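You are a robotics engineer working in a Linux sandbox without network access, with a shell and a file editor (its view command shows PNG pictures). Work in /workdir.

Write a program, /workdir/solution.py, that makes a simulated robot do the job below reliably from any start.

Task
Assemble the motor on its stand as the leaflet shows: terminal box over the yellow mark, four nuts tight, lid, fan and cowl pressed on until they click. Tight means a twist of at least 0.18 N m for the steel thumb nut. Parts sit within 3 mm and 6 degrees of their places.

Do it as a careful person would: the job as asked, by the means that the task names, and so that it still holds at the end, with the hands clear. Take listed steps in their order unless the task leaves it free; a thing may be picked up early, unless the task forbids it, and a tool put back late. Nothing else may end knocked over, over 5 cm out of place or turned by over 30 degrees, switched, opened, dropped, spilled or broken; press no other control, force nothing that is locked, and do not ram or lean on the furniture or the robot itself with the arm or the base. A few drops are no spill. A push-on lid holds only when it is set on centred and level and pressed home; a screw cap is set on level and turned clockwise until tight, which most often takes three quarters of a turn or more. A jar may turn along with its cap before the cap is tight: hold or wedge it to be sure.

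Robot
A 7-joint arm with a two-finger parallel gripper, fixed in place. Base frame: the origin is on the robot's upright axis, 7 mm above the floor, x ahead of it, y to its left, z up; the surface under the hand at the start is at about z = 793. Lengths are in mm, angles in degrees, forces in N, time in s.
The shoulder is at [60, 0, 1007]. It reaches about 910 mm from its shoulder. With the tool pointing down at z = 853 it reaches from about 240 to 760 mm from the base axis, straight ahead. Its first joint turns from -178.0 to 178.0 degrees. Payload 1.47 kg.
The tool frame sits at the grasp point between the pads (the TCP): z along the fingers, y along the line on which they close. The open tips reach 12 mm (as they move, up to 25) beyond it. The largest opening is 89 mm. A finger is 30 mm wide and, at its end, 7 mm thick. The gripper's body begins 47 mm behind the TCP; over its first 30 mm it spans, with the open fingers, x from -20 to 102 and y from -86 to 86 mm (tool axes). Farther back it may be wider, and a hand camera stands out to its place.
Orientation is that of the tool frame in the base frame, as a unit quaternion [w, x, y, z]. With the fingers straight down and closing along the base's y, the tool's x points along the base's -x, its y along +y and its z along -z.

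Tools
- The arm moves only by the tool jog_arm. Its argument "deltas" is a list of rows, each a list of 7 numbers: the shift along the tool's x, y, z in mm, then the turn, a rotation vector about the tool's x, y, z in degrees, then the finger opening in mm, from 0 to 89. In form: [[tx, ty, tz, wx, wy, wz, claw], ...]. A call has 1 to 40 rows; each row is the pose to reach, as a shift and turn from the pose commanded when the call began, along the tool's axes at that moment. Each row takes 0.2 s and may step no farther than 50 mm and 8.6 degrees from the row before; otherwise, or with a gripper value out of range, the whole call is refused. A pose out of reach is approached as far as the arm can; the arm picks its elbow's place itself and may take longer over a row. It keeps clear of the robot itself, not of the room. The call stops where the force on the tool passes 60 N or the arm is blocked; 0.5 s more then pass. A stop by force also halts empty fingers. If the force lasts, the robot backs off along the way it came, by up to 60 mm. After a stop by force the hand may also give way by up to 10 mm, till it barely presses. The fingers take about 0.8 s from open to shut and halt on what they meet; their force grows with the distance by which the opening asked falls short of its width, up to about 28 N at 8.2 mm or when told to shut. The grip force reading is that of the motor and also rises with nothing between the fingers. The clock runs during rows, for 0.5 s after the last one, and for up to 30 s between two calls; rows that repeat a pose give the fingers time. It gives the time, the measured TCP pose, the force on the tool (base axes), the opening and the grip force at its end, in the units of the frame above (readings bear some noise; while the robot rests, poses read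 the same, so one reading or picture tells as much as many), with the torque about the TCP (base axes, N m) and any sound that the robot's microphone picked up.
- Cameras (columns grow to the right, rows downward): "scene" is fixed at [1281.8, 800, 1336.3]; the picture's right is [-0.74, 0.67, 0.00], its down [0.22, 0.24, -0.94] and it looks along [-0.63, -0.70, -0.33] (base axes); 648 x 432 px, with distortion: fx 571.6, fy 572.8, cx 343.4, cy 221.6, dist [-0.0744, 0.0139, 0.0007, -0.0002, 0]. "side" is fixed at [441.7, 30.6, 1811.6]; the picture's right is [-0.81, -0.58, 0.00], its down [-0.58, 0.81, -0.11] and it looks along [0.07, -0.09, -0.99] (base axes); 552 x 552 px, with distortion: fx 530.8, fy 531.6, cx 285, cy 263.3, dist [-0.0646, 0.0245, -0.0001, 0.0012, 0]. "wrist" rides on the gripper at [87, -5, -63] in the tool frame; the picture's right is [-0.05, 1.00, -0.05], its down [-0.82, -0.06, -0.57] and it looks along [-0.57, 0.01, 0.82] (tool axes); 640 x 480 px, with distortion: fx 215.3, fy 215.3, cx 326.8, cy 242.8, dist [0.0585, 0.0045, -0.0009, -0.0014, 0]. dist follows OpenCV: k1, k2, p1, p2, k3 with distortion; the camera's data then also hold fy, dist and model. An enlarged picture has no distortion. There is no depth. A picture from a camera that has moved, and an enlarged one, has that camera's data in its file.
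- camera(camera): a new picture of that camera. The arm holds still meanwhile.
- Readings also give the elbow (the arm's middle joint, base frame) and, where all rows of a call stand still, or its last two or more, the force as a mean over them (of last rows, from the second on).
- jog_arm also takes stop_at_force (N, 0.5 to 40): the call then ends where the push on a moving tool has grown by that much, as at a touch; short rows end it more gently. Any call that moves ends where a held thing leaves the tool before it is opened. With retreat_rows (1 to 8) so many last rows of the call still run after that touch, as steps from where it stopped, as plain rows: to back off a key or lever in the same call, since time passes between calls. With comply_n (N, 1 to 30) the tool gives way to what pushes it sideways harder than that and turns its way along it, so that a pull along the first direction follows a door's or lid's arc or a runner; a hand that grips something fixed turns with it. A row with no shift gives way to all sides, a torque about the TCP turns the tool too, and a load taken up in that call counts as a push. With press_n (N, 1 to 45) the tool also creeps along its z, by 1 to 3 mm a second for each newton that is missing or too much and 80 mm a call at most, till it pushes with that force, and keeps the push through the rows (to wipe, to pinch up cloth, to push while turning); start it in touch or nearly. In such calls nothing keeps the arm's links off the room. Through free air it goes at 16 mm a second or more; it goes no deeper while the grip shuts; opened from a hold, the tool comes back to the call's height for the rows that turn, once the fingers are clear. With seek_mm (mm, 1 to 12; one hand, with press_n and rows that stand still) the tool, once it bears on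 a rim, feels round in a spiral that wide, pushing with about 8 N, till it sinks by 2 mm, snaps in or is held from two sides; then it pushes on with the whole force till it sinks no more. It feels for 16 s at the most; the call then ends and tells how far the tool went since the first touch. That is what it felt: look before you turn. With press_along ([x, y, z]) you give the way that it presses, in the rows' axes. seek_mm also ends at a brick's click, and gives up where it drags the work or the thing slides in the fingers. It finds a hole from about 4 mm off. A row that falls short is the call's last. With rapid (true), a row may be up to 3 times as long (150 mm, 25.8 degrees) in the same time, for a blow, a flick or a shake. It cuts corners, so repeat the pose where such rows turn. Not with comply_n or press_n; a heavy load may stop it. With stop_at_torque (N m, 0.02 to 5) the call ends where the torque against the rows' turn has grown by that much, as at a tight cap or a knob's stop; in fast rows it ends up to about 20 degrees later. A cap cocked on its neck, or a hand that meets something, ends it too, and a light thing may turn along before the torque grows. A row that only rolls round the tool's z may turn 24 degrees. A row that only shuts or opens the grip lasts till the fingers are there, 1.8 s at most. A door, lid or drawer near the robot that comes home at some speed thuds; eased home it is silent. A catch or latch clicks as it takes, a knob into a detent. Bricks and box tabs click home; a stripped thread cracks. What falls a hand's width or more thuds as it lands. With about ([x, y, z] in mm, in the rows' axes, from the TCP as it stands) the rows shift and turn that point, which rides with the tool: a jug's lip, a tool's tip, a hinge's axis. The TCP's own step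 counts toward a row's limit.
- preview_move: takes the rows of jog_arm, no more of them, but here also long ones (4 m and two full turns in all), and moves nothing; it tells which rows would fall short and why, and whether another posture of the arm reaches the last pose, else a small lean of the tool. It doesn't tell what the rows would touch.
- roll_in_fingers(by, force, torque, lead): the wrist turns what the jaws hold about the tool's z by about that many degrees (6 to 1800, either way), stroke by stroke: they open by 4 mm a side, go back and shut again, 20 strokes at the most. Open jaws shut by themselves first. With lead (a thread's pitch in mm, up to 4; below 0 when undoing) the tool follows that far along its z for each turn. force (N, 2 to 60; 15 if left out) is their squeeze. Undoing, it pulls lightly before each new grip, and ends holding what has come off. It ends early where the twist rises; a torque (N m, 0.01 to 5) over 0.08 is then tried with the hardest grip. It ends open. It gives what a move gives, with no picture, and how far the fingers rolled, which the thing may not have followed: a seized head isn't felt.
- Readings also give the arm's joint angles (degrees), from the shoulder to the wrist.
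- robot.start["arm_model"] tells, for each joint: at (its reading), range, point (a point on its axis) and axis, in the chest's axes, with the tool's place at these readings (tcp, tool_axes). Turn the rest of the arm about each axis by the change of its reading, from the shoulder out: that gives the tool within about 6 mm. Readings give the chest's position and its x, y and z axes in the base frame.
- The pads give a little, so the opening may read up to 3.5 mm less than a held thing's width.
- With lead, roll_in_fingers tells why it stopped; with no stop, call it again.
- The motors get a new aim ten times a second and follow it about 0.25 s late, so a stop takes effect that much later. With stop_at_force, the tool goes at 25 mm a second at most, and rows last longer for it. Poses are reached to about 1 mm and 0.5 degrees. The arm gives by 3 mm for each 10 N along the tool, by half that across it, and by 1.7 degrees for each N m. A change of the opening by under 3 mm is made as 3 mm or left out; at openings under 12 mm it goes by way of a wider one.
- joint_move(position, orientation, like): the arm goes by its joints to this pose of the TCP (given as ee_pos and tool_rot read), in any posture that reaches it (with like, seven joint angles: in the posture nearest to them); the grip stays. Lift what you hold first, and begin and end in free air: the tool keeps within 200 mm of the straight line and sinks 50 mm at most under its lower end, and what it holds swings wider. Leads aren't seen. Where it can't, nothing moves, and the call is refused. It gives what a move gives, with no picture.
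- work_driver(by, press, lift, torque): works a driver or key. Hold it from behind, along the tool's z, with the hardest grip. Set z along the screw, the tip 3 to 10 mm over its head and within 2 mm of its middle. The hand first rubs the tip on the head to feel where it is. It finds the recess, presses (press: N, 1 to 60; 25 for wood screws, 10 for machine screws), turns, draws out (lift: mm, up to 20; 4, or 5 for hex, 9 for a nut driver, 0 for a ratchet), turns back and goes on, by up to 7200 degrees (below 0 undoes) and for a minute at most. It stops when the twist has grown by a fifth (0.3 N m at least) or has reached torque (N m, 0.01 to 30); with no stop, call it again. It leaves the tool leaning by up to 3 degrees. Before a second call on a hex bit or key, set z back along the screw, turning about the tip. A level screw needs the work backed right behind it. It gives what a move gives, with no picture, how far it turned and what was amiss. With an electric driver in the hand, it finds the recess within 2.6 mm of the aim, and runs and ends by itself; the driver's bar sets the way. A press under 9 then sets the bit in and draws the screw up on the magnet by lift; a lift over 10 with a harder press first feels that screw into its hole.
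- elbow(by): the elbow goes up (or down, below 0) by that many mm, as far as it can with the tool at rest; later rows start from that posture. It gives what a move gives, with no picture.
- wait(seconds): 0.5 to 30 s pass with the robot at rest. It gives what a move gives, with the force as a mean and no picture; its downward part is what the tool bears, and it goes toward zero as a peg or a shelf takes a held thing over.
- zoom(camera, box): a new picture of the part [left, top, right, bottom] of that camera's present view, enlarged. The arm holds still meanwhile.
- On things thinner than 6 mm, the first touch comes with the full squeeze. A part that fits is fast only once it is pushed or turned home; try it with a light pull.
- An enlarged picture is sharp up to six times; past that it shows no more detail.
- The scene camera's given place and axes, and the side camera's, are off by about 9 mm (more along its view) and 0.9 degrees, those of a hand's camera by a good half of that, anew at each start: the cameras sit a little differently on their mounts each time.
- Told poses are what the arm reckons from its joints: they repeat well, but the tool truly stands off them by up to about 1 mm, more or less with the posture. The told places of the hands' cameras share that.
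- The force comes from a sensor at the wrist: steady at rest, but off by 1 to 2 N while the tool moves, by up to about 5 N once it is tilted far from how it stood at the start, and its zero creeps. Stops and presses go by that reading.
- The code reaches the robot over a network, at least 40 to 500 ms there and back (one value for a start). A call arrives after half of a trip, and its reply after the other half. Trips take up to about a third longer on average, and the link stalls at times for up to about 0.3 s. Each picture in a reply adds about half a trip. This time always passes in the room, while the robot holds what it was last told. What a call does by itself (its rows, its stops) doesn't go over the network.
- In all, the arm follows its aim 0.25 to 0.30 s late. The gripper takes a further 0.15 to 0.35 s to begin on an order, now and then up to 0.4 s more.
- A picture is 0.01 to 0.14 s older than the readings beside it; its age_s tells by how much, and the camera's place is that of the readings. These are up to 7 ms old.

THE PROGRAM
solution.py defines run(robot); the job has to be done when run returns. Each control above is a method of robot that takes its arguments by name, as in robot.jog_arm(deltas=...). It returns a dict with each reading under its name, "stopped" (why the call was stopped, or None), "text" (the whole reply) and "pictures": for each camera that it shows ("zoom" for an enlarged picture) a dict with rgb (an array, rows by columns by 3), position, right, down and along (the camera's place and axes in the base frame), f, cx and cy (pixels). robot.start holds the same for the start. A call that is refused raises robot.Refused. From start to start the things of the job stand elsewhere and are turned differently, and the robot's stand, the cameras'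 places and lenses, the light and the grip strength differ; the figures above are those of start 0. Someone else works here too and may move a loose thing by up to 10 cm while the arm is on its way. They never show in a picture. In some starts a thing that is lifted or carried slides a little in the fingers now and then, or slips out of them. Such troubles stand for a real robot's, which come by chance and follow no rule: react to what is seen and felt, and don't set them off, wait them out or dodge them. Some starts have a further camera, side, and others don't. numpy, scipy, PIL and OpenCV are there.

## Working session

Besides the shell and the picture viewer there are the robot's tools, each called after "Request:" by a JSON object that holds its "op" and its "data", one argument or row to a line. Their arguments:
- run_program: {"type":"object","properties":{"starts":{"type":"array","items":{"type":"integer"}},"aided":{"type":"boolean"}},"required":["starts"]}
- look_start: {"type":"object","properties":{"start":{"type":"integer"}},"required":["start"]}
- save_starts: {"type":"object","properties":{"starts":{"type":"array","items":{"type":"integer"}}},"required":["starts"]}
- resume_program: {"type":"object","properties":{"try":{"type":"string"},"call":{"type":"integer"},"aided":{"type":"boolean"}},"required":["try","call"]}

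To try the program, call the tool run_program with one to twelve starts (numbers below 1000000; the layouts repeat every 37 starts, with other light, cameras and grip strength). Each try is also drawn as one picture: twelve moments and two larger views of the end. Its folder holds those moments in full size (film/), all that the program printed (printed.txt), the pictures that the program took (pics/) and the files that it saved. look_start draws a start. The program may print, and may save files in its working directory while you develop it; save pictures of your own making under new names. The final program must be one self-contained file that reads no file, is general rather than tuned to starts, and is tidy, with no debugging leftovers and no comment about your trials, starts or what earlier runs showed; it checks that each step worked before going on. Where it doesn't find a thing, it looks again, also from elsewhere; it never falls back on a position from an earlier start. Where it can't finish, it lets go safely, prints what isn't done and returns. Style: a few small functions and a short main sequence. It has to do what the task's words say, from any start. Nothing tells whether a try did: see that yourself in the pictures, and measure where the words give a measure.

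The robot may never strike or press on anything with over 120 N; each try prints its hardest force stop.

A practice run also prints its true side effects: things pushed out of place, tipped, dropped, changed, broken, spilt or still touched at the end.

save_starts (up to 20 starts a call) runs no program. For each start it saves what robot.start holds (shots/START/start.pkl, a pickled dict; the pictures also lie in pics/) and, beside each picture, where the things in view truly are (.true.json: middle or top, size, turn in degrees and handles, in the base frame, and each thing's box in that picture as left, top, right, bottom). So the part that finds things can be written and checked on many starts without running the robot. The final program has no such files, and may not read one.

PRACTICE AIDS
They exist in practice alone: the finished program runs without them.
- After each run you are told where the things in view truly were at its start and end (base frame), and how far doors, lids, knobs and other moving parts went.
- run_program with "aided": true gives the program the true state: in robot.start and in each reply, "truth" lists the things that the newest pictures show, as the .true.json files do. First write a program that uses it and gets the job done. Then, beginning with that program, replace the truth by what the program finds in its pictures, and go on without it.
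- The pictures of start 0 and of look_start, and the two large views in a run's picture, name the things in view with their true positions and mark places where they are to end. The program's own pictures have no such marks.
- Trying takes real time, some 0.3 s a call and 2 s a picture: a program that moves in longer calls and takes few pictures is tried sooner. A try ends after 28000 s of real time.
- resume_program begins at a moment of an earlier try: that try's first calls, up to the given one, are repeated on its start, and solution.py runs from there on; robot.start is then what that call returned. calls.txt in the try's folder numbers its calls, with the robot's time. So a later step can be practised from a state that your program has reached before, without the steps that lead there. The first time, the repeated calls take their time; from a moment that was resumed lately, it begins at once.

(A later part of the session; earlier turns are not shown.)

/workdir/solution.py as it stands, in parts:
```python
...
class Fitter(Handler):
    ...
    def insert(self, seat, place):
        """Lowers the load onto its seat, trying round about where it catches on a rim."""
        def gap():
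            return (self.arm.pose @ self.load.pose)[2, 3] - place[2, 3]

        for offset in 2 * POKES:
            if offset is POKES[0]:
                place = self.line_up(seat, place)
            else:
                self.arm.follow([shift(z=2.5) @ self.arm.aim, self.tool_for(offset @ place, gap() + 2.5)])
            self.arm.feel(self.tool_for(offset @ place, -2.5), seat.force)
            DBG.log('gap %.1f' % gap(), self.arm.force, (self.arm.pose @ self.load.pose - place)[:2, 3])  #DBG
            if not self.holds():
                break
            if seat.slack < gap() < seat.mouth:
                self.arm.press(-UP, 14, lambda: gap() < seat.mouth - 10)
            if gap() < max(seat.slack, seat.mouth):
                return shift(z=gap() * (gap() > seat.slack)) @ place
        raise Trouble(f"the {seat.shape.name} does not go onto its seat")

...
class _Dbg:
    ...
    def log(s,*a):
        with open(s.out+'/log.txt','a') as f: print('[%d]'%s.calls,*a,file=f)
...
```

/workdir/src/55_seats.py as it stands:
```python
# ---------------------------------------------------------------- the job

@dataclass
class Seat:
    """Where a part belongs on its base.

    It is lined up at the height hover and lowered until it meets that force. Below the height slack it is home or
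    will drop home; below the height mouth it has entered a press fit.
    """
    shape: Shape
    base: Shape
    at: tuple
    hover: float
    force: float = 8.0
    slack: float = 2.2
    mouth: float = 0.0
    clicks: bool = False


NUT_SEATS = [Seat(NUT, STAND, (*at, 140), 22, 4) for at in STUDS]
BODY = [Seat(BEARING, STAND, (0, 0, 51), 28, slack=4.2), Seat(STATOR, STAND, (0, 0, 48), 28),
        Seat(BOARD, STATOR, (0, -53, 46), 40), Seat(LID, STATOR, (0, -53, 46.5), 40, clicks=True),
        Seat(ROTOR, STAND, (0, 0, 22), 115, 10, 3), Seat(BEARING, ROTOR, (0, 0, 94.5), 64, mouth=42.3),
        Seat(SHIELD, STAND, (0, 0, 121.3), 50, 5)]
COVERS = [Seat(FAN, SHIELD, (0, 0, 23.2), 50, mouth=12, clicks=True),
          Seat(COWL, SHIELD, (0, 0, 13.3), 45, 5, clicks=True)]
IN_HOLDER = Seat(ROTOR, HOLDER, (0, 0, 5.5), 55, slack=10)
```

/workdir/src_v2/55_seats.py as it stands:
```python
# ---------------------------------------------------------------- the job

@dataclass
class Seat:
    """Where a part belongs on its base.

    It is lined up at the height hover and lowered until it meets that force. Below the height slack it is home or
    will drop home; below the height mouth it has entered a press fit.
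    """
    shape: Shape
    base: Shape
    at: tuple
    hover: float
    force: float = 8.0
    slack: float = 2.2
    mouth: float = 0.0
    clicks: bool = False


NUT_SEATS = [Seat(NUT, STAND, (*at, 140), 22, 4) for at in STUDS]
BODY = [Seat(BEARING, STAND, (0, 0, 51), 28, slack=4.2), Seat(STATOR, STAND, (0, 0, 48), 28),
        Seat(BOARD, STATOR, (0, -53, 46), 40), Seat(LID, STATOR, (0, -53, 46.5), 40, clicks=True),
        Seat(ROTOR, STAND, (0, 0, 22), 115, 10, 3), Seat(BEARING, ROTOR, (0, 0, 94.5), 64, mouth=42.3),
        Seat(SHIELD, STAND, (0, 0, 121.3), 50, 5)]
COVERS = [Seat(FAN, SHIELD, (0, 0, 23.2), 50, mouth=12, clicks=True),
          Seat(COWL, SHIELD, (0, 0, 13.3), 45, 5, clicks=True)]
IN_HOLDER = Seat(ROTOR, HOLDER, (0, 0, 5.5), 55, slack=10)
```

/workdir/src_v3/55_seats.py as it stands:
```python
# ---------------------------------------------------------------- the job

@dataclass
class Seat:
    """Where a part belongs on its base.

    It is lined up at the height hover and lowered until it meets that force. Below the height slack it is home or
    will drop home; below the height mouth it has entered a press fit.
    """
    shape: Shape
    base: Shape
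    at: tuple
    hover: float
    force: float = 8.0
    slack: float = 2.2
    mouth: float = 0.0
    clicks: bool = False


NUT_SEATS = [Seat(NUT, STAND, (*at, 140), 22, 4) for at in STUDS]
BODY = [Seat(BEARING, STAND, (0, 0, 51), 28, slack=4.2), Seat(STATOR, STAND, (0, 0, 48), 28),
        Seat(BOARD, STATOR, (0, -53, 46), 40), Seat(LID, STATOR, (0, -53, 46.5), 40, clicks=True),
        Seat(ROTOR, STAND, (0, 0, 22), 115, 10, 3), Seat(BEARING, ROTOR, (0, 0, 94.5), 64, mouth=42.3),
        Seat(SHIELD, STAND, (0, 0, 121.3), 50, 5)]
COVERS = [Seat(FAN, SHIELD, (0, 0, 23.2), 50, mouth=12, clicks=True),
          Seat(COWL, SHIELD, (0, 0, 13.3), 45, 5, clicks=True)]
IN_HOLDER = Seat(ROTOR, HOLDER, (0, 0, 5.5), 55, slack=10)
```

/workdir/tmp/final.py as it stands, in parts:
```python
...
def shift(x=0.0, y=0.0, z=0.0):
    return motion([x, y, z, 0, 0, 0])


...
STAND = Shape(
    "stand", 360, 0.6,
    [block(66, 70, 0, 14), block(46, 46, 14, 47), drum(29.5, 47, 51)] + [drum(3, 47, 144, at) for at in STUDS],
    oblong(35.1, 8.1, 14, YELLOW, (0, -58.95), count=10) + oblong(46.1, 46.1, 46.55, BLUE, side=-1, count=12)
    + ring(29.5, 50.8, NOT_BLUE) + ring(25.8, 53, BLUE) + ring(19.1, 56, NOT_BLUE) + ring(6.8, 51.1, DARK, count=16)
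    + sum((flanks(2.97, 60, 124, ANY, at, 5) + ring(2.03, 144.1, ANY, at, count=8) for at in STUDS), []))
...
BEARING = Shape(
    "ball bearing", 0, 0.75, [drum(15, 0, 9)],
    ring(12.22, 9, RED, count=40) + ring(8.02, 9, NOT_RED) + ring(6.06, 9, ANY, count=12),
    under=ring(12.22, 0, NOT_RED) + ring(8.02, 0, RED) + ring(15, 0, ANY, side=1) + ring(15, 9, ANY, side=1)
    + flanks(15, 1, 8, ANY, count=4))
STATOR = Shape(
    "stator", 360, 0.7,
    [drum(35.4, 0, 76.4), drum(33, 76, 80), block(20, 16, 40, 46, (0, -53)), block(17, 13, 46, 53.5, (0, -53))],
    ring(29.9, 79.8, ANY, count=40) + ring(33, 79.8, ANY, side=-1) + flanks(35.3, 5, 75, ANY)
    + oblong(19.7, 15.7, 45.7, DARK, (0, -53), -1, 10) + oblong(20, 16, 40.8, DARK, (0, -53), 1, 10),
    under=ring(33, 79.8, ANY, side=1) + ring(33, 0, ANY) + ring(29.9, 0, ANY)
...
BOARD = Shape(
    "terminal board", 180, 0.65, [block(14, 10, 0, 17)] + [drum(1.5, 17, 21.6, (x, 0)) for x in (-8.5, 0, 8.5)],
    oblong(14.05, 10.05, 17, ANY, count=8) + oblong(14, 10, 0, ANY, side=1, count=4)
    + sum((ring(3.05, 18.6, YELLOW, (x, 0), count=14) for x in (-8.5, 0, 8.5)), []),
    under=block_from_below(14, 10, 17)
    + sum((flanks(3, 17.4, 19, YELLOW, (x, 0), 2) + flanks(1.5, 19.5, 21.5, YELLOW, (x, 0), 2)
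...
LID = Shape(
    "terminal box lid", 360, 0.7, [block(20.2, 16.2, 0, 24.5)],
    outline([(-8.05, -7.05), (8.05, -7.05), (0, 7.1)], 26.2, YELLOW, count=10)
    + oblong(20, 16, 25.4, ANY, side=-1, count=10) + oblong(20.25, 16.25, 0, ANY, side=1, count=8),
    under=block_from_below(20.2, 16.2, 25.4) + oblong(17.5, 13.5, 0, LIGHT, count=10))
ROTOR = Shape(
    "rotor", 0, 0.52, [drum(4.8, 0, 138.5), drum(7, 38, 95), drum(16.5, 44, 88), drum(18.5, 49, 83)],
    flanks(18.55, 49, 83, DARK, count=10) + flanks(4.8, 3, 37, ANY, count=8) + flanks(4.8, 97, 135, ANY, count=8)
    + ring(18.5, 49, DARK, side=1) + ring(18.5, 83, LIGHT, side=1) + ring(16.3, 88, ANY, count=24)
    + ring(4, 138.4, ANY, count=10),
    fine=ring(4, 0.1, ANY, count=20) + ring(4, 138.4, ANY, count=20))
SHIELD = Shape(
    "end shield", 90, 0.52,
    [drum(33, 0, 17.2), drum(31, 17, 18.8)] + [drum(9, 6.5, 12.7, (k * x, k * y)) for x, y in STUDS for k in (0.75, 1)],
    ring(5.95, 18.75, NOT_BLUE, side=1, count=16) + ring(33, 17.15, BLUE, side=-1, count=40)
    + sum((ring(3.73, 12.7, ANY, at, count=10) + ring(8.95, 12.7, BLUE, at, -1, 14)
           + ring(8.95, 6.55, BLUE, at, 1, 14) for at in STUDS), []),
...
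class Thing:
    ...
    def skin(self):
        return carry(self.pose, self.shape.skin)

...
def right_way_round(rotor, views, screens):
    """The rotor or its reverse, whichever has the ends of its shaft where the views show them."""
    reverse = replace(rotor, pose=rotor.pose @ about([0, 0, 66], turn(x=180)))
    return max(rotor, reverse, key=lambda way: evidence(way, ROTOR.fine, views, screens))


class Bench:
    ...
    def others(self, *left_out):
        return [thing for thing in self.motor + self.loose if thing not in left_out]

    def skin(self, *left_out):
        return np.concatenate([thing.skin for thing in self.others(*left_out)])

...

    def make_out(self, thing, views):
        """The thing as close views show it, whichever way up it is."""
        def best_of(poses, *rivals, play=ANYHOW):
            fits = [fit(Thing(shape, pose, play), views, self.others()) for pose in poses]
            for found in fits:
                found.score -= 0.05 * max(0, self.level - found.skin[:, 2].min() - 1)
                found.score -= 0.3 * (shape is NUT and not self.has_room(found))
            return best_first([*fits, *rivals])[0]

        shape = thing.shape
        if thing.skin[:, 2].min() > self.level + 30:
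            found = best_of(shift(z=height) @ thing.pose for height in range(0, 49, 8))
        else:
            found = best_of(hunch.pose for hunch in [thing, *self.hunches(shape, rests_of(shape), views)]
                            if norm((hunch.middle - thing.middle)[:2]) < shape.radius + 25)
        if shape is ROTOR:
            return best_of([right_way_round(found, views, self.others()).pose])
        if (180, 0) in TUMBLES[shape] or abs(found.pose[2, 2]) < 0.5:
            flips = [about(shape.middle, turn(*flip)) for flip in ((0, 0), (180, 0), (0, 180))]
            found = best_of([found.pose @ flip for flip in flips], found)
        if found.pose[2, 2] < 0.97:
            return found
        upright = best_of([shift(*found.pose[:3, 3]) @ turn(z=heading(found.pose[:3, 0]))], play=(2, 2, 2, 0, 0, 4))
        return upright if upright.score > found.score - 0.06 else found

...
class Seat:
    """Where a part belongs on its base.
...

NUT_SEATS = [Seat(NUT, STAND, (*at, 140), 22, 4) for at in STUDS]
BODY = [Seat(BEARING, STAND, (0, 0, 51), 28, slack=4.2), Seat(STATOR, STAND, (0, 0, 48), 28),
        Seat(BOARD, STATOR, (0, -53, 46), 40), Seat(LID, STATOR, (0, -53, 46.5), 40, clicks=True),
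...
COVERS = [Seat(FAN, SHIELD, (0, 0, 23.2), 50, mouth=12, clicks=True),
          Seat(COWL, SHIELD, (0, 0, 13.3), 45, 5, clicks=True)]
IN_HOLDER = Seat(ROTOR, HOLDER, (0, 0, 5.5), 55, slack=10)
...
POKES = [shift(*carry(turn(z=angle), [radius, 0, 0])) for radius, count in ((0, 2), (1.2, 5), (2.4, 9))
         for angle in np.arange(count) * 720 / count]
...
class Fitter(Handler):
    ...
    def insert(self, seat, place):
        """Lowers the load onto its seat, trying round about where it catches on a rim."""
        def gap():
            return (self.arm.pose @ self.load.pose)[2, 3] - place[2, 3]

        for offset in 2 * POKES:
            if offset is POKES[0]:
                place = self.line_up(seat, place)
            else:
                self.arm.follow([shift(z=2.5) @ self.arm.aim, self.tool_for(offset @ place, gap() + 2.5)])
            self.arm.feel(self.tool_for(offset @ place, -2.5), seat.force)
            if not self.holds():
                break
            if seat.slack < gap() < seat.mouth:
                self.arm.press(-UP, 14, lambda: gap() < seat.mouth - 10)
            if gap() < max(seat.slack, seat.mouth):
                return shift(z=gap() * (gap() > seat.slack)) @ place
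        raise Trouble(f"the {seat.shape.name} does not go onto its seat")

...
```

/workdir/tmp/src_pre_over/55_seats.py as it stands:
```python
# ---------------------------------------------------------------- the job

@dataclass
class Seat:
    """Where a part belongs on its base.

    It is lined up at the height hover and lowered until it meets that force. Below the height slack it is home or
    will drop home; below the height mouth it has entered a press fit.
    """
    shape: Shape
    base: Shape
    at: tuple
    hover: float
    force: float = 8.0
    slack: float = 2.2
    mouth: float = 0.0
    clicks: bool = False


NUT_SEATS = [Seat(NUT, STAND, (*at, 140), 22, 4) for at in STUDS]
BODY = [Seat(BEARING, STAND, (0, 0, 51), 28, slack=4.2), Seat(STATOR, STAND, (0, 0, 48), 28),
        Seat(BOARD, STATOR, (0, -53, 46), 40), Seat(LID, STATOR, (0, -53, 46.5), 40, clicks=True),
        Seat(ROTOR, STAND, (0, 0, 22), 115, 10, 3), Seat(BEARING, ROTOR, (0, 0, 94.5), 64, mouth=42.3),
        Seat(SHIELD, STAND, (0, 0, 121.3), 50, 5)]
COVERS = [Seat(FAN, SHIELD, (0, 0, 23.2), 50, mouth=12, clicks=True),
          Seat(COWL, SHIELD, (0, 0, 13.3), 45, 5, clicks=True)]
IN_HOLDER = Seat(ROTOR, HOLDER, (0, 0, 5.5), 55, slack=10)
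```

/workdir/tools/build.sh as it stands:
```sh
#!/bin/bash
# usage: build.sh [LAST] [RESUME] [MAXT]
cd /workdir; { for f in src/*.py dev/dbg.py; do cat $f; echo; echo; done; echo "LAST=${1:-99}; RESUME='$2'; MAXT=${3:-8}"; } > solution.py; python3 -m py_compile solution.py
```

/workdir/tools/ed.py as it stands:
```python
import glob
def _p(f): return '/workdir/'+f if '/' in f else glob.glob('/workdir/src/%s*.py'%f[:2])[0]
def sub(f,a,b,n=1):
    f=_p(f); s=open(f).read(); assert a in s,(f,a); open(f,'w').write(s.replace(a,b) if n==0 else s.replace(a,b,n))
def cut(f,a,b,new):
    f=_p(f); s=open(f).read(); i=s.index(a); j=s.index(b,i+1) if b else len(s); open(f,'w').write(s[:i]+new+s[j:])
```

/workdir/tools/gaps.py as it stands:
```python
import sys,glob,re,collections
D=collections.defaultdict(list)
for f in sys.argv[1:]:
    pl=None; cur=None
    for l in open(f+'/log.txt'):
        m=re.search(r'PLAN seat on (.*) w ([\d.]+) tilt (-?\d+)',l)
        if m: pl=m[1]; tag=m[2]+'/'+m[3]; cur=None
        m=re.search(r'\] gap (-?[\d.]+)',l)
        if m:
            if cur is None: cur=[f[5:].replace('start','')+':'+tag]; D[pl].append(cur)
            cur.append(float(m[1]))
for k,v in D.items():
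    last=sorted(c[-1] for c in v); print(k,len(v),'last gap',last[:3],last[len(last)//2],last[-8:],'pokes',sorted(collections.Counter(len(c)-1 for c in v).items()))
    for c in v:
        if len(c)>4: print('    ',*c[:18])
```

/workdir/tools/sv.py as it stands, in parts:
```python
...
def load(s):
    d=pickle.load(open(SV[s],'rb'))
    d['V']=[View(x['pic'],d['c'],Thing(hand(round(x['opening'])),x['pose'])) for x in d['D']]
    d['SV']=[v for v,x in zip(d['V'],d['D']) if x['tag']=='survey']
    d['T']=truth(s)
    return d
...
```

```bash
cd /workdir && cat > tmp/e.py <<'EOF'
exec(open('/workdir/tools/ed.py').read())
sub('38','''    def make_out(self, thing, views):''','''    def settled(self, thing):
        """The thing with its height taken from the table if it rests on it: pictures tell heights less well."""
        gap = thing.skin[:, 2].min() - self.level
        return replace(thing, pose=shift(z=-gap) @ thing.pose) if abs(gap) < 2.7 else thing

    def make_out(self, thing, views):''')
sub('38','return best_of([right_way_round(found, views, self.others()).pose])','return self.settled(best_of([right_way_round(found, views, self.others()).pose]))')
sub('38','return upright if upright.score > found.score - 0.06 else found','return self.settled(upright) if upright.score > found.score - 0.06 else found')
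cut('55','BODY = [','COVERS','''BODY = [Seat(BEARING, STAND, (0, 0, 51), 28, slack=4.0),
        Seat(STATOR, STAND, (0, 0, 48), 28),
        Seat(BOARD, STATOR, (0, -53, 46), 40, slack=3.2),
        Seat(LID, STATOR, (0, -53, 46.5), 40, slack=2.8, clicks=True),
        Seat(ROTOR, STAND, (0, 0, 22), 115, force=10, slack=3.5),
        Seat(BEARING, ROTOR, (0, 0, 94.5), 64, mouth=42.4),
        Seat(SHIELD, STAND, (0, 0, 121.3), 50, force=5, slack=2.5)]
''')
sub('55','(*at, 140), 22, 4)','(*at, 140), 22, force=4, slack=1.9)')
sub('55','13.3), 45, 5, clicks','13.3), 45, force=5, clicks')
sub('70','''        """Lowers the load onto its seat, trying round about where it catches on a rim."""
        def gap():
            return (self.arm.pose @ self.load.pose)[2, 3] - place[2, 3]

        for offset in 2 * POKES:
''','''        """Lowers the load onto its seat. Where it stops short, tries round about, allowing more and more leeway."""
        def gap():
            return (self.arm.pose @ self.load.pose)[2, 3] - place[2, 3] - leeway

        for offset, leeway in zip(2 * POKES, np.linspace(0, 1.2, 2 * len(POKES))):
''')
sub('70',"DBG.log('gap %.1f' % gap(),","DBG.log('gap %.1f' % (gap() + leeway),")
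EOF
python3 tmp/e.py && python3 tools/final.py tmp/clean.py && tools/build.sh 99 "" 12 && tail -1 solution.py
```

```text
1712 lines
LAST=99; RESUME=''; MAXT=12
```

Request:
{"op": "run_program", "data": {
  "starts": [133,136,137,138,139,140,141,142,143,144,145,146],
  "aided": false
}}

```text
start 133: the program ran to its end; ended at 1894 s after 841 calls; force stops 0; side effects: none; picture: runs/056_start133/film.png
truly, at the start (base frame, mm): ball bearing middle [428.0, 551.0, 810.0], turned -23.0 degrees; ball bearing middle [589.0, 557.0, 810.0], turned 14.0 degrees; stator middle [490.0, 688.0, 846.0], turned -3.0 degrees; rotor middle [673.0, 317.0, 825.0], turned 43.0 degrees; end shield middle [462.0, 241.0, 815.0], turned 17.0 degrees; terminal board middle [666.0, 508.0, 817.0], turned 168.0 degrees; steel thumb nut middle [551.0, 172.0, 814.0], turned -41.0 degrees; steel thumb nut middle [377.0, 420.0, 814.0], turned 155.0 degrees; steel thumb nut middle [323.0, 450.0, 814.0], turned 154.0 degrees; steel thumb nut middle [317.0, 566.0, 814.0], turned -45.0 degrees; terminal box lid middle [371.0, 238.0, 819.0], turned 0.0 degrees; cooling fan middle [355.0, 644.0, 818.0], turned 84.0 degrees; fan cowl middle [709.0, 207.0, 826.0], turned 108.0 degrees
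truly, at the end (base frame, mm): ball bearing middle [518.0, 434.0, 861.0], turned -6.0 degrees; ball bearing middle [517.0, 433.0, 926.0], turned -4.0 degrees; stator middle [501.0, 438.0, 894.0], turned -104.0 degrees; rotor middle [517.0, 433.0, 897.0], turned 178.0 degrees; end shield middle [517.0, 433.0, 936.0], turned 75.0 degrees; terminal board middle [467.0, 447.0, 911.0], turned 76.0 degrees; steel thumb nut middle [563.0, 460.0, 948.0], turned 25.0 degrees; steel thumb nut middle [473.0, 408.0, 948.0], turned -89.0 degrees; steel thumb nut middle [492.0, 479.0, 948.0], turned -70.0 degrees; steel thumb nut middle [544.0, 389.0, 948.0], turned 35.0 degrees; terminal box lid middle [466.0, 447.0, 913.0], turned -104.0 degrees; cooling fan middle [517.0, 433.0, 962.0], turned 60.0 degrees; fan cowl middle [517.0, 433.0, 960.0], turned 128.0 degrees; motor stand middle [518.0, 434.0, 878.0], turned -105.0 degrees; leaflet middle [865.0, 408.0, 939.0], turned -92.0 degrees
steps 16 sim 1893 real 4173

start 136: the program ran to its end; ended at 1768 s after 737 calls; force stops 0; side effects: none; picture: runs/056_start136/film.png
truly, at the start (base frame, mm): ball bearing middle [2.0, 605.0, 803.0], turned -61.0 degrees; ball bearing middle [158.0, 482.0, 803.0], turned 32.0 degrees; stator middle [219.0, 601.0, 838.0], turned 94.0 degrees; rotor middle [380.0, 556.0, 817.0], turned 73.0 degrees; end shield middle [453.0, 289.0, 808.0], turned 163.0 degrees; terminal board middle [332.0, 167.0, 809.0], turned -115.0 degrees; steel thumb nut middle [365.0, 207.0, 806.0], turned -73.0 degrees; steel thumb nut middle [339.0, 254.0, 806.0], turned 76.0 degrees; steel thumb nut middle [161.0, 425.0, 806.0], turned -69.0 degrees; steel thumb nut middle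 [101.0, 631.0, 806.0], turned 121.0 degrees; terminal box lid middle [77.0, 401.0, 811.0], turned -118.0 degrees; cooling fan middle [539.0, 358.0, 810.0], turned 102.0 degrees; fan cowl middle [187.0, 314.0, 818.0], turned -152.0 degrees
truly, at the end (base frame, mm): ball bearing middle [331.0, 428.0, 919.0], turned -90.0 degrees; ball bearing middle [331.0, 427.0, 854.0], turned 5.0 degrees; stator middle [327.0, 411.0, 886.0], turned -15.0 degrees; rotor middle [331.0, 427.0, 889.0], turned -134.0 degrees; end shield middle [331.0, 427.0, 929.0], turned 166.0 degrees; terminal board middle [317.0, 376.0, 903.0], turned -14.0 degrees; steel thumb nut middle [286.0, 401.0, 940.0], turned 106.0 degrees; steel thumb nut middle [358.0, 383.0, 940.0], turned -140.0 degrees; steel thumb nut middle [376.0, 454.0, 940.0], turned 14.0 degrees; steel thumb nut middle [304.0, 472.0, 940.0], turned -128.0 degrees; terminal box lid middle [318.0, 376.0, 906.0], turned -14.0 degrees; cooling fan middle [331.0, 427.0, 954.0], turned 122.0 degrees; fan cowl middle [331.0, 427.0, 952.0], turned -147.0 degrees; motor stand middle [331.0, 427.0, 870.0], turned -14.0 degrees; leaflet middle [515.0, 679.0, 931.0], turned -40.0 degrees
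steps 16 sim 1768 real 3743

start 137: the program ran to its end; ended at 1557 s after 689 calls; force stops 0; side effects: none; picture: runs/056_start137/film.png
truly, at the start (base frame, mm): ball bearing middle [108.0, 545.0, 799.0], turned 82.0 degrees; ball bearing middle [165.0, 367.0, 799.0], turned -6.0 degrees; stator middle [-16.0, 533.0, 835.0], turned 1.0 degrees; rotor middle [98.0, 474.0, 813.0], turned 45.0 degrees; end shield middle [327.0, 313.0, 804.0], turned -41.0 degrees; terminal board middle [86.0, 379.0, 806.0], turned 107.0 degrees; steel thumb nut middle [129.0, 587.0, 803.0], turned -64.0 degrees; steel thumb nut middle [145.0, 407.0, 803.0], turned 131.0 degrees; steel thumb nut middle [55.0, 649.0, 803.0], turned 25.0 degrees; steel thumb nut middle [350.0, 231.0, 803.0], turned 104.0 degrees; terminal box lid middle [425.0, 355.0, 808.0], turned -157.0 degrees; cooling fan middle [252.0, 227.0, 807.0], turned -16.0 degrees; fan cowl middle [513.0, 429.0, 815.0], turned -167.0 degrees
truly, at the end (base frame, mm): ball bearing middle [296.0, 490.0, 850.0], turned 82.0 degrees; ball bearing middle [296.0, 490.0, 915.0], turned 0.0 degrees; stator middle [279.0, 491.0, 883.0], turned -92.0 degrees; rotor middle [296.0, 490.0, 886.0], turned 175.0 degrees; end shield middle [296.0, 491.0, 925.0], turned -3.0 degrees; terminal board middle [243.0, 493.0, 900.0], turned 88.0 degrees; steel thumb nut middle [334.0, 526.0, 937.0], turned 43.0 degrees; steel thumb nut middle [330.0, 452.0, 937.0], turned -142.0 degrees; steel thumb nut middle [260.0, 529.0, 937.0], turned 162.0 degrees; steel thumb nut middle [257.0, 455.0, 937.0], turned -92.0 degrees; terminal box lid middle [243.0, 493.0, 902.0], turned -92.0 degrees; cooling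 fan middle [296.0, 490.0, 951.0], turned 12.0 degrees; fan cowl middle [296.0, 491.0, 949.0], turned -117.0 degrees; motor stand middle [295.0, 490.0, 867.0], turned -92.0 degrees; leaflet middle [546.0, 666.0, 928.0], turned -50.0 degrees
steps 16 sim 1557 real 3312

start 138: the program ran to its end; ended at 1849 s after 784 calls; force stops 0; side effects: none; picture: runs/056_start138/film.png
truly, at the start (base frame, mm): ball bearing middle [274.0, 531.0, 808.0], turned 85.0 degrees; ball bearing middle [360.0, 229.0, 808.0], turned 10.0 degrees; stator middle [257.0, 431.0, 843.0], turned 8.0 degrees; rotor middle [533.0, 308.0, 821.0], turned -141.0 degrees; end shield middle [566.0, 220.0, 813.0], turned -26.0 degrees; terminal board middle [348.0, 518.0, 814.0], turned -111.0 degrees; steel thumb nut middle [140.0, 438.0, 811.0], turned -30.0 degrees; steel thumb nut middle [473.0, 252.0, 811.0], turned 69.0 degrees; steel thumb nut middle [463.0, 149.0, 811.0], turned 94.0 degrees; steel thumb nut middle [504.0, 144.0, 811.0], turned -132.0 degrees; terminal box lid middle [331.0, 183.0, 816.0], turned 152.0 degrees; cooling fan middle [502.0, 87.0, 815.0], turned -101.0 degrees; fan cowl middle [658.0, 317.0, 823.0], turned -29.0 degrees; motor stand middle [409.0, 406.0, 875.0], turned -39.0 degrees; dusting brush middle [197.0, 709.0, 812.0], turned -148.0 degrees
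truly, at the end (base frame, mm): ball bearing middle [409.0, 406.0, 859.0], turned 62.0 degrees; ball bearing middle [409.0, 406.0, 924.0], turned 67.0 degrees; stator middle [399.0, 394.0, 891.0], turned -39.0 degrees; rotor middle [409.0, 406.0, 894.0], turned 171.0 degrees; end shield middle [410.0, 406.0, 934.0], turned -39.0 degrees; terminal board middle [376.0, 366.0, 908.0], turned 142.0 degrees; steel thumb nut middle [415.0, 354.0, 945.0], turned 74.0 degrees; steel thumb nut middle [461.0, 411.0, 945.0], turned -163.0 degrees; steel thumb nut middle [404.0, 458.0, 945.0], turned -93.0 degrees; steel thumb nut middle [358.0, 401.0, 945.0], turned 66.0 degrees; terminal box lid middle [376.0, 365.0, 910.0], turned -39.0 degrees; cooling fan middle [410.0, 406.0, 959.0], turned -35.0 degrees; fan cowl middle [410.0, 406.0, 957.0], turned -5.0 degrees; motor stand middle [409.0, 406.0, 875.0], turned -39.0 degrees; leaflet middle [632.0, 593.0, 936.0], turned -38.0 degrees
TROUBLE step 5 call 120: the terminal box lid has been moved <install put_on fetch pick_up take reach_for>
Setback: the terminal box lid has been moved.
steps 16 sim 1848 real 3823

start 139: the program ran to its end; ended at 1704 s after 758 calls; force stops 0; side effects: none; picture: runs/056_start139/film.png
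truly, at the start (base frame, mm): ball bearing middle [414.0, 532.0, 811.0], turned 169.0 degrees; ball bearing middle [322.0, 542.0, 811.0], turned 177.0 degrees; stator middle [562.0, 557.0, 847.0], turned -32.0 degrees; rotor middle [661.0, 282.0, 825.0], turned 76.0 degrees; end shield middle [542.0, 172.0, 816.0], turned -173.0 degrees; terminal board middle [558.0, 445.0, 818.0], turned -147.0 degrees; steel thumb nut middle [322.0, 451.0, 815.0], turned -157.0 degrees; steel thumb nut middle [549.0, 75.0, 815.0], turned -127.0 degrees; steel thumb nut middle [327.0, 332.0, 815.0], turned 107.0 degrees; steel thumb nut middle [410.0, 250.0, 815.0], turned -29.0 degrees; terminal box lid middle [414.0, 102.0, 820.0], turned -39.0 degrees; cooling fan middle [349.0, 129.0, 819.0], turned -132.0 degrees; fan cowl middle [650.0, 151.0, 827.0], turned -142.0 degrees
truly, at the end (base frame, mm): ball bearing middle [512.0, 331.0, 862.0], turned 129.0 degrees; ball bearing middle [511.0, 331.0, 927.0], turned 168.0 degrees; stator middle [496.0, 327.0, 895.0], turned -75.0 degrees; rotor middle [512.0, 331.0, 898.0], turned 109.0 degrees; end shield middle [512.0, 331.0, 937.0], turned -166.0 degrees; terminal board middle [461.0, 318.0, 912.0], turned -75.0 degrees; steel thumb nut middle [486.0, 286.0, 949.0], turned -35.0 degrees; steel thumb nut middle [467.0, 358.0, 949.0], turned 54.0 degrees; steel thumb nut middle [539.0, 376.0, 949.0], turned -134.0 degrees; steel thumb nut middle [557.0, 305.0, 949.0], turned -144.0 degrees; terminal box lid middle [461.0, 318.0, 914.0], turned -76.0 degrees; cooling fan middle [512.0, 331.0, 963.0], turned -120.0 degrees; fan cowl middle [512.0, 331.0, 961.0], turned -105.0 degrees; motor stand middle [512.0, 331.0,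 879.0], turned -76.0 degrees; leaflet middle [786.0, 402.0, 940.0], turned -75.0 degrees
steps 16 sim 1703 real 3523

start 140: the program ran to its end; ended at 1891 s after 782 calls; force stops 0; side effects: none; picture: runs/056_start140/film.png
truly, at the start (base frame, mm): ball bearing middle [447.0, 301.0, 806.0], turned 20.0 degrees; ball bearing middle [432.0, 607.0, 806.0], turned -21.0 degrees; stator middle [567.0, 546.0, 841.0], turned 5.0 degrees; rotor middle [691.0, 199.0, 820.0], turned 82.0 degrees; end shield middle [509.0, 82.0, 811.0], turned 162.0 degrees; terminal board middle [678.0, 402.0, 812.0], turned -15.0 degrees; steel thumb nut middle [473.0, 435.0, 809.0], turned -15.0 degrees; steel thumb nut middle [782.0, 396.0, 809.0], turned -162.0 degrees; steel thumb nut middle [640.0, 434.0, 809.0], turned -2.0 degrees; steel thumb nut middle [518.0, 404.0, 809.0], turned 1.0 degrees; terminal box lid middle [760.0, 224.0, 814.0], turned -103.0 degrees; cooling fan middle [395.0, 146.0, 813.0], turned -130.0 degrees; fan cowl middle [686.0, 66.0, 821.0], turned -119.0 degrees; motor stand middle [620.0, 267.0, 873.0], turned -66.0 degrees
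truly, at the end (base frame, mm): ball bearing middle [620.0, 266.0, 922.0], turned 73.0 degrees; ball bearing middle [620.0, 266.0, 857.0], turned -51.0 degrees; stator middle [605.0, 260.0, 889.0], turned -67.0 degrees; rotor middle [620.0, 267.0, 892.0], turned 42.0 degrees; end shield middle [621.0, 266.0, 932.0], turned -156.0 degrees; terminal board middle [572.0, 245.0, 906.0], turned -68.0 degrees; steel thumb nut middle [601.0, 218.0, 943.0], turned 98.0 degrees; steel thumb nut middle [639.0, 315.0, 943.0], turned -48.0 degrees; steel thumb nut middle [571.0, 286.0, 943.0], turned 136.0 degrees; steel thumb nut middle [668.0, 248.0, 943.0], turned 109.0 degrees; terminal box lid middle [571.0, 245.0, 908.0], turned -67.0 degrees; cooling fan middle [620.0, 267.0, 957.0], turned -112.0 degrees; fan cowl middle [621.0, 266.0, 955.0], turned -92.0 degrees; motor stand middle [620.0, 267.0, 873.0], turned -66.0 degrees; leaflet middle [893.0, 230.0, 934.0], turned -99.0 degrees
steps 16 sim 1890 real 3924

start 141: the program ran to its end; ended at 1599 s after 731 calls; force stops 0; side effects: none; picture: runs/056_start141/film.png
truly, at the start (base frame, mm): ball bearing middle [516.0, 411.0, 807.0], turned 2.0 degrees; ball bearing middle [281.0, 238.0, 807.0], turned -82.0 degrees; stator middle [426.0, 326.0, 842.0], turned 176.0 degrees; rotor middle [706.0, 62.0, 821.0], turned 174.0 degrees; end shield middle [481.0, 17.0, 812.0], turned -110.0 degrees; terminal board middle [321.0, 173.0, 813.0], turned -103.0 degrees; steel thumb nut middle [356.0, 496.0, 810.0], turned -85.0 degrees; steel thumb nut middle [282.0, 305.0, 810.0], turned 108.0 degrees; steel thumb nut middle [618.0, 221.0, 810.0], turned 178.0 degrees; steel thumb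 nut middle [333.0, 373.0, 810.0], turned 172.0 degrees; terminal box lid middle [322.0, 80.0, 815.0], turned 103.0 degrees; cooling fan middle [326.0, 4.0, 814.0], turned 100.0 degrees; fan cowl middle [694.0, -52.0, 822.0], turned 7.0 degrees; motor stand middle [464.0, 184.0, 874.0], turned -66.0 degrees
truly, at the end (base frame, mm): ball bearing middle [463.0, 184.0, 858.0], turned -21.0 degrees; ball bearing middle [463.0, 184.0, 923.0], turned -86.0 degrees; stator middle [448.0, 178.0, 890.0], turned -66.0 degrees; rotor middle [463.0, 184.0, 893.0], turned -55.0 degrees; end shield middle [464.0, 184.0, 933.0], turned -66.0 degrees; terminal board middle [415.0, 163.0, 907.0], turned 115.0 degrees; steel thumb nut middle [415.0, 203.0, 944.0], turned 40.0 degrees; steel thumb nut middle [444.0, 135.0, 944.0], turned -153.0 degrees; steel thumb nut middle [512.0, 165.0, 944.0], turned -67.0 degrees; steel thumb nut middle [482.0, 232.0, 944.0], turned -79.0 degrees; terminal box lid middle [415.0, 163.0, 909.0], turned -66.0 degrees; cooling fan middle [463.0, 184.0, 958.0], turned 146.0 degrees; fan cowl middle [464.0, 184.0, 956.0], turned 34.0 degrees; motor stand middle [463.0, 184.0, 874.0], turned -66.0 degrees; leaflet middle [812.0, 231.0, 935.0], turned -87.0 degrees
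steps 16 sim 1599 real 3489

start 142: the program ran to its end; ended at 1949 s after 746 calls; force stops 0; side effects: none; picture: runs/056_start142/film.png
truly, at the start (base frame, mm): ball bearing middle [212.0, 352.0, 797.0], turned -72.0 degrees; ball bearing middle [401.0, 591.0, 797.0], turned -13.0 degrees; stator middle [362.0, 510.0, 832.0], turned -35.0 degrees; rotor middle [617.0, 349.0, 865.0], turned -88.0 degrees; end shield middle [530.0, 238.0, 802.0], turned 60.0 degrees; terminal board middle [480.0, 176.0, 803.0], turned 154.0 degrees; steel thumb nut middle [246.0, 541.0, 800.0], turned -4.0 degrees; steel thumb nut middle [127.0, 408.0, 800.0], turned -161.0 degrees; steel thumb nut middle [263.0, 426.0, 800.0], turned -91.0 degrees; steel thumb nut middle [332.0, 228.0, 800.0], turned -154.0 degrees; terminal box lid middle [601.0, 427.0, 805.0], turned -170.0 degrees; cooling fan middle [501.0, 109.0, 804.0], turned -171.0 degrees; fan cowl middle [685.0, 283.0, 812.0], turned -45.0 degrees; motor stand middle [469.0, 422.0, 864.0], turned -22.0 degrees
truly, at the end (base frame, mm): ball bearing middle [468.0, 421.0, 848.0], turned -65.0 degrees; ball bearing middle [468.0, 421.0, 913.0], turned -3.0 degrees; stator middle [462.0, 406.0, 880.0], turned -21.0 degrees; rotor middle [468.0, 421.0, 883.0], turned 178.0 degrees; end shield middle [468.0, 421.0, 923.0], turned 68.0 degrees; terminal board middle [450.0, 372.0, 897.0], turned 159.0 degrees; steel thumb nut middle [516.0, 442.0, 934.0], turned 95.0 degrees; steel thumb nut middle [448.0, 469.0, 934.0], turned -54.0 degrees; steel thumb nut middle [421.0, 401.0, 934.0], turned 46.0 degrees; steel thumb nut middle [489.0, 374.0, 934.0], turned -22.0 degrees; terminal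 box lid middle [449.0, 372.0, 899.0], turned -21.0 degrees; cooling fan middle [468.0, 421.0, 948.0], turned -125.0 degrees; fan cowl middle [468.0, 421.0, 946.0], turned 5.0 degrees; motor stand middle [469.0, 422.0, 864.0], turned -22.0 degrees; leaflet middle [684.0, 566.0, 925.0], turned -46.0 degrees
TROUBLE step 1 call 71: the rotor holder was not to be seen <clear_stand stand_rotor_up>
Setback: the rotor holder was not to be seen.
steps 16 sim 1948 real 3946

start 143: the program ran to its end; ended at 1751 s after 773 calls; force stops 0; side effects: none; picture: runs/056_start143/film.png
truly, at the start (base frame, mm): ball bearing middle [358.0, 522.0, 800.0], turned -43.0 degrees; ball bearing middle [594.0, 403.0, 800.0], turned 9.0 degrees; stator middle [190.0, 523.0, 836.0], turned -162.0 degrees; rotor middle [573.0, 433.0, 814.0], turned 114.0 degrees; end shield middle [585.0, 211.0, 805.0], turned 16.0 degrees; terminal board middle [425.0, 121.0, 806.0], turned 147.0 degrees; steel thumb nut middle [529.0, 95.0, 804.0], turned -9.0 degrees; steel thumb nut middle [471.0, 553.0, 804.0], turned -157.0 degrees; steel thumb nut middle [308.0, 272.0, 804.0], turned 164.0 degrees; steel thumb nut middle [494.0, 164.0, 804.0], turned -51.0 degrees; terminal box lid middle [298.0, 416.0, 809.0], turned -85.0 degrees; cooling fan middle [266.0, 329.0, 808.0], turned -88.0 degrees; fan cowl middle [675.0, 300.0, 815.0], turned -142.0 degrees
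truly, at the end (base frame, mm): ball bearing middle [431.0, 351.0, 851.0], turned -31.0 degrees; ball bearing middle [430.0, 351.0, 916.0], turned -47.0 degrees; stator middle [427.0, 334.0, 884.0], turned -14.0 degrees; rotor middle [431.0, 351.0, 887.0], turned 38.0 degrees; end shield middle [430.0, 351.0, 926.0], turned 76.0 degrees; terminal board middle [418.0, 300.0, 900.0], turned 166.0 degrees; steel thumb nut middle [386.0, 324.0, 938.0], turned 173.0 degrees; steel thumb nut middle [457.0, 306.0, 938.0], turned -70.0 degrees; steel thumb nut middle [475.0, 378.0, 938.0], turned -96.0 degrees; steel thumb nut middle [403.0, 395.0, 938.0], turned 127.0 degrees; terminal box lid middle [418.0, 299.0, 903.0], turned -14.0 degrees; cooling fan middle [431.0, 351.0, 951.0], turned -121.0 degrees; fan cowl middle [430.0, 351.0, 950.0], turned -73.0 degrees; motor stand middle [430.0, 351.0, 868.0], turned -14.0 degrees; leaflet middle [691.0, 540.0, 928.0], turned -51.0 degrees
steps 16 sim 1750 real 3728

start 144: the program ran to its end; ended at 1607 s after 724 calls; force stops 0; side effects: none; picture: runs/056_start144/film.png
truly, at the start (base frame, mm): ball bearing middle [390.0, 330.0, 814.0], turned 39.0 degrees; ball bearing middle [435.0, 517.0, 814.0], turned 161.0 degrees; stator middle [515.0, 411.0, 849.0], turned -40.0 degrees; rotor middle [444.0, 304.0, 828.0], turned 27.0 degrees; end shield middle [517.0, 70.0, 819.0], turned -38.0 degrees; terminal board middle [726.0, 372.0, 820.0], turned 39.0 degrees; steel thumb nut middle [424.0, 393.0, 817.0], turned 29.0 degrees; steel thumb nut middle [365.0, 46.0, 817.0], turned 12.0 degrees; steel thumb nut middle [699.0, 217.0, 817.0], turned 71.0 degrees; steel thumb nut middle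 [610.0, 533.0, 817.0], turned 73.0 degrees; terminal box lid middle [424.0, 86.0, 822.0], turned -115.0 degrees; cooling fan middle [652.0, -18.0, 821.0], turned 77.0 degrees; fan cowl middle [433.0, 188.0, 829.0], turned 83.0 degrees
truly, at the end (base frame, mm): ball bearing middle [592.0, 231.0, 930.0], turned 55.0 degrees; ball bearing middle [592.0, 232.0, 865.0], turned 91.0 degrees; stator middle [576.0, 234.0, 897.0], turned -101.0 degrees; rotor middle [592.0, 231.0, 900.0], turned -134.0 degrees; end shield middle [592.0, 231.0, 940.0], turned -101.0 degrees; terminal board middle [540.0, 242.0, 914.0], turned -101.0 degrees; steel thumb nut middle [563.0, 275.0, 951.0], turned 163.0 degrees; steel thumb nut middle [635.0, 261.0, 951.0], turned 160.0 degrees; steel thumb nut middle [621.0, 188.0, 951.0], turned -166.0 degrees; steel thumb nut middle [549.0, 202.0, 951.0], turned 168.0 degrees; terminal box lid middle [540.0, 241.0, 916.0], turned -101.0 degrees; cooling fan middle [592.0, 231.0, 965.0], turned 95.0 degrees; fan cowl middle [592.0, 231.0, 963.0], turned 16.0 degrees; motor stand middle [592.0, 232.0, 881.0], turned -101.0 degrees; leaflet middle [872.0, 134.0, 942.0], turned -101.0 degrees
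steps 16 sim 1607 real 3603

start 145: the program ran to its end; ended at 1735 s after 880 calls; force stops 0; side effects: none; picture: runs/056_start145/film.png
truly, at the start (base frame, mm): ball bearing middle [323.0, 342.0, 813.0], turned -68.0 degrees; ball bearing middle [517.0, 326.0, 813.0], turned -147.0 degrees; stator middle [617.0, 453.0, 848.0], turned 65.0 degrees; rotor middle [732.0, 274.0, 827.0], turned 159.0 degrees; end shield middle [570.0, 40.0, 818.0], turned -48.0 degrees; terminal board middle [490.0, 482.0, 819.0], turned -110.0 degrees; steel thumb nut middle [399.0, 167.0, 816.0], turned -102.0 degrees; steel thumb nut middle [396.0, -119.0, 816.0], turned 171.0 degrees; steel thumb nut middle [424.0, 107.0, 816.0], turned 54.0 degrees; steel thumb nut middle [404.0, 319.0, 816.0], turned -4.0 degrees; terminal box lid middle [355.0, 302.0, 821.0], turned 18.0 degrees; cooling fan middle [458.0, -64.0, 820.0], turned -105.0 degrees; fan cowl middle [660.0, -10.0, 828.0], turned 0.0 degrees; motor stand middle [538.0, 207.0, 880.0], turned -66.0 degrees; dusting brush middle [601.0, 604.0, 817.0], turned 177.0 degrees
truly, at the end (base frame, mm): ball bearing middle [538.0, 207.0, 929.0], turned -98.0 degrees; ball bearing middle [538.0, 207.0, 864.0], turned -172.0 degrees; stator middle [522.0, 200.0, 896.0], turned -66.0 degrees; rotor middle [538.0, 207.0, 899.0], turned 124.0 degrees; end shield middle [538.0, 207.0, 939.0], turned -66.0 degrees; terminal board middle [489.0, 186.0, 913.0], turned -66.0 degrees; steel thumb nut middle [490.0, 226.0, 950.0], turned 18.0 degrees; steel thumb nut middle [587.0, 188.0, 950.0], turned -39.0 degrees; steel thumb nut middle [520.0, 158.0, 950.0], turned -138.0 degrees; steel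 thumb nut middle [557.0, 256.0, 950.0], turned 124.0 degrees; terminal box lid middle [489.0, 185.0, 916.0], turned -66.0 degrees; cooling fan middle [538.0, 207.0, 964.0], turned -65.0 degrees; fan cowl middle [538.0, 207.0, 962.0], turned 20.0 degrees; motor stand middle [538.0, 207.0, 880.0], turned -66.0 degrees; leaflet middle [884.0, 248.0, 941.0], turned -73.0 degrees
steps 16 sim 1735 real 3938

start 146: the program ran to its end; ended at 1656 s after 715 calls; force stops 0; side effects: none; picture: runs/056_start146/film.png
truly, at the start (base frame, mm): ball bearing middle [584.0, 352.0, 812.0], turned 143.0 degrees; ball bearing middle [334.0, 405.0, 812.0], turned -92.0 degrees; stator middle [527.0, 478.0, 848.0], turned -33.0 degrees; rotor middle [597.0, 214.0, 826.0], turned 90.0 degrees; end shield middle [469.0, 70.0, 817.0], turned -98.0 degrees; terminal board middle [270.0, 327.0, 818.0], turned -96.0 degrees; steel thumb nut middle [367.0, 220.0, 816.0], turned -2.0 degrees; steel thumb nut middle [292.0, 233.0, 816.0], turned -162.0 degrees; steel thumb nut middle [303.0, 148.0, 816.0], turned 21.0 degrees; steel thumb nut middle [353.0, 486.0, 816.0], turned -131.0 degrees; terminal box lid middle [355.0, -31.0, 821.0], turned -10.0 degrees; cooling fan middle [325.0, 73.0, 820.0], turned -112.0 degrees; fan cowl middle [564.0, 24.0, 827.0], turned -160.0 degrees; motor stand middle [474.0, 271.0, 880.0], turned -86.0 degrees
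truly, at the end (base frame, mm): ball bearing middle [474.0, 271.0, 928.0], turned 117.0 degrees; ball bearing middle [474.0, 270.0, 863.0], turned -152.0 degrees; stator middle [457.0, 269.0, 896.0], turned -86.0 degrees; rotor middle [474.0, 271.0, 899.0], turned 0.0 degrees; end shield middle [475.0, 270.0, 938.0], turned -87.0 degrees; terminal board middle [421.0, 267.0, 912.0], turned -87.0 degrees; steel thumb nut middle [513.0, 236.0, 950.0], turned -111.0 degrees; steel thumb nut middle [440.0, 232.0, 950.0], turned -41.0 degrees; steel thumb nut middle [509.0, 309.0, 950.0], turned 156.0 degrees; steel thumb nut middle [435.0, 305.0, 950.0], turned -16.0 degrees; terminal box lid middle [421.0, 267.0, 915.0], turned -86.0 degrees; cooling fan middle [474.0, 271.0, 963.0], turned -102.0 degrees; fan cowl middle [475.0, 270.0, 962.0], turned -156.0 degrees; motor stand middle [474.0, 271.0, 880.0], turned -87.0 degrees; leaflet middle [773.0, 297.0, 940.0], turned -81.0 degrees
steps 16 sim 1656 real 3585
```

```bash
cd /workdir && rm -rf src_v4 && cp -r src src_v4 && python3 tools/final.py && python3 tools/gaps.py runs/056_* | cut -c1-190; python3 - <<'EOF'
import glob,re
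for f in sorted(glob.glob('/workdir/runs/056_*/log.txt')):
    T=[(m[1],max(map(float,m[2].split())),m[3]) for m in re.finditer(r'twists (-?\d+) \[([^\]]*)\] \[[^\]]*\] (\d+)',open(f).read())]
    print(f.split('/')[3],len(T),T[-4:])
EOF
```

```text
1712 lines
stand ball bearing 12 last gap [0.8, 2.2, 2.2] 2.8 [2.3, 2.6, 2.8, 2.8, 2.8, 3.2, 3.8, 3.8] pokes [(1, 12)]
stand stator 12 last gap [-1.0, -0.9, -0.4] 0.0 [-0.1, -0.0, 0.0, -0.0, 0.0, 0.1, 0.2, 0.2] pokes [(1, 12)]
stator terminal board 12 last gap [0.0, 0.1, 0.4] 0.6 [0.5, 0.6, 0.6, 0.6, 0.7, 0.8, 0.8, 2.2] pokes [(1, 11), (4, 1)]
     056_144:28/0 5.2 5.2 6.4 0.6
stator terminal box lid 12 last gap [-0.2, 0.0, 0.2] 0.9 [0.9, 0.9, 0.9, 1.0, 1.3, 1.3, 1.3, 2.6] pokes [(1, 10), (5, 1), (11, 1)]
     056_139:40.3/0 32.1 32.1 32.1 32.1 32.1 32.3 3.8 4.3 5.1 3.9 -0.2
     056_142:40.3/0 4.3 4.4 5.3 5.0 0.0
rotor holder rotor 12 last gap [-1.2, -0.8, -0.5] 0.5 [0.1, 0.4, 0.5, 0.7, 1.5, 2.4, 3.2, 4.0] pokes [(1, 10), (7, 2)]
     056_141:9.6/65 38.3 38.3 38.4 38.3 38.4 38.3 0.4
     056_142:37/55 36.9 37.1 37.1 36.8 36.8 37.2 -0.5
stand rotor 12 last gap [-1.0, -0.1, 0.1] 0.5 [0.2, 0.4, 0.5, 0.8, 0.9, 1.0, 1.5, 2.1] pokes [(1, 12)]
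rotor ball bearing 12 last gap [-0.7, -0.6, -0.5] 37.4 [-0.3, 33.8, 37.4, 39.0, 39.8, 40.2, 41.1, 41.2] pokes [(1, 12)]
stand end shield 12 last gap [-0.5, -0.5, -0.5] -0.2 [-0.3, -0.2, -0.2, -0.2, 0.2, 0.9, 0.9, 2.1] pokes [(1, 12)]
stand thumb nut 48 last gap [-0.6, -0.5, -0.4] -0.0 [0.2, 0.2, 0.2, 0.3, 0.4, 0.5, 1.8, 2.1] pokes [(1, 47), (17, 1)]
     056_133:23.7/-10 3.1 3.1 3.0 3.4 3.7 3.4 3.9 6.7 6.8 3.6 3.6 3.7 3.7 5.2 8.0 8.3 2.1
end shield cooling fan 12 last gap [-0.1, 0.3, 0.3] 0.8 [0.4, 0.5, 0.8, 0.8, 1.4, 1.8, 1.9, 2.0] pokes [(1, 12)]
end shield fan cowl 12 last gap [0.3, 0.4, 0.6] 0.9 [0.9, 0.9, 0.9, 1.0, 1.0, 1.1, 1.3, 1.8] pokes [(1, 11), (2, 1)]
056_start133 12 [('6', 0.34, '0'), ('30', 0.3, '0'), ('6', 0.34, '0'), ('6', 0.28, '0')]
056_start136 16 [('6', 0.37, '0'), ('6', 0.33, '0'), ('18', 0.27, '0'), ('6', 0.39, '0')]
056_start137 12 [('6', 0.33, '0'), ('18', 0.27, '0'), ('12', 0.34, '0'), ('6', 0.35, '0')]
056_start138 12 [('6', 0.41, '0'), ('6', 0.29, '0'), ('18', 0.31, '0'), ('6', 0.29, '0')]
056_start139 12 [('12', 0.3, '0'), ('12', 0.27, '0'), ('6', 0.31, '0'), ('12', 0.27, '0')]
056_start140 16 [('12', 0.3, '0'), ('6', 0.38, '0'), ('6', 0.28, '0'), ('18', 0.31, '0')]
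056_start141 12 [('6', 0.4, '0'), ('12', 0.27, '0'), ('6', 0.32, '0'), ('6', 0.4, '0')]
056_start142 12 [('6', 0.51, '0'), ('18', 0.37, '0'), ('6', 0.41, '0'), ('12', 0.41, '0')]
056_start143 16 [('6', 0.26, '0'), ('30', 0.31, '0'), ('6', 0.26, '0'), ('12', 0.28, '1')]
056_start144 12 [('12', 0.32, '0'), ('18', 0.26, '0'), ('12', 0.28, '0'), ('6', 0.28, '0')]
056_start145 12 [('18', 0.26, '4'), ('24', 0.25, '8'), ('30', 0.29, '1'), ('30', 0.26, '4')]
056_start146 12 [('12', 0.28, '1'), ('18', 0.32, '0'), ('6', 0.26, '0'), ('18', 0.27, '0')]
```

```bash
cd /workdir && sed -i 's/28, slack=4.0)/28, slack=4.2)/' src/55_seats.py && python3 tools/final.py && cp solution.py tmp/final_057.py && grep -n "#" solution.py | grep -v "# ------" | cut -c1-150; grep -n "print(" solution.py; md5sum solution.py
```

```text
1712 lines
89:# An edge is a row: point, tangent, the side it is seen from, rod radius, colour channel, polarity.
90:# Its tone tells what the inner (left) side has more of; polarity 0 takes either way, channel 3 any colour.
149:# A solid is an upright prism: middle x and y, half sizes, corner radius, lower and upper z.
282:# In the shade of the hand, a nut's bore may be lighter than its top.
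304:# How far a thing may be from where it is thought to be: along and about x, y and z.
787:MAST = 111.0  # the bearing of the wrist beyond which the arm meets the robot's own mast
789:GIVE = np.array([[0.55, 0, 0.35], [0, 1.1, 0], [0.35, 0, 1.35]]) / 1000  # mm per N and mm of reach: out, across, up
1040:    # The stator swings between the finger tips unless they close in line with its terminal box.
1052:BELTS = {  # width, level and yaws at which a tumbled part can be gripped
1158:TABLE = 797.0  # roughly; the stand tells the true level
1159:SIDES = ((-21, -7), (0, 25), (21, -7))  # leans of the hand, aside and outward, for a look from three sides
1161:             ((0, 0, 0), (-60, -110, -200)), ((0, 0, -90), (0, 0, -195)))  # attitudes and offsets over the stand
1162:LEDGES = (7, 14, 47, 140)  # heights on and against the motor where a dropped part may come to rest
1456:SNUG, TIGHT, WELL_TIGHT = 0.11, 0.18, 0.26  # N m
1692:                print(f"Setback: {trouble}.")
1709:            print(f"Stopped because {trouble}. Not done:", ", ".join(name for name, *_ in steps[done:]))
aa11090890356533b58320e685651986  solution.py
```

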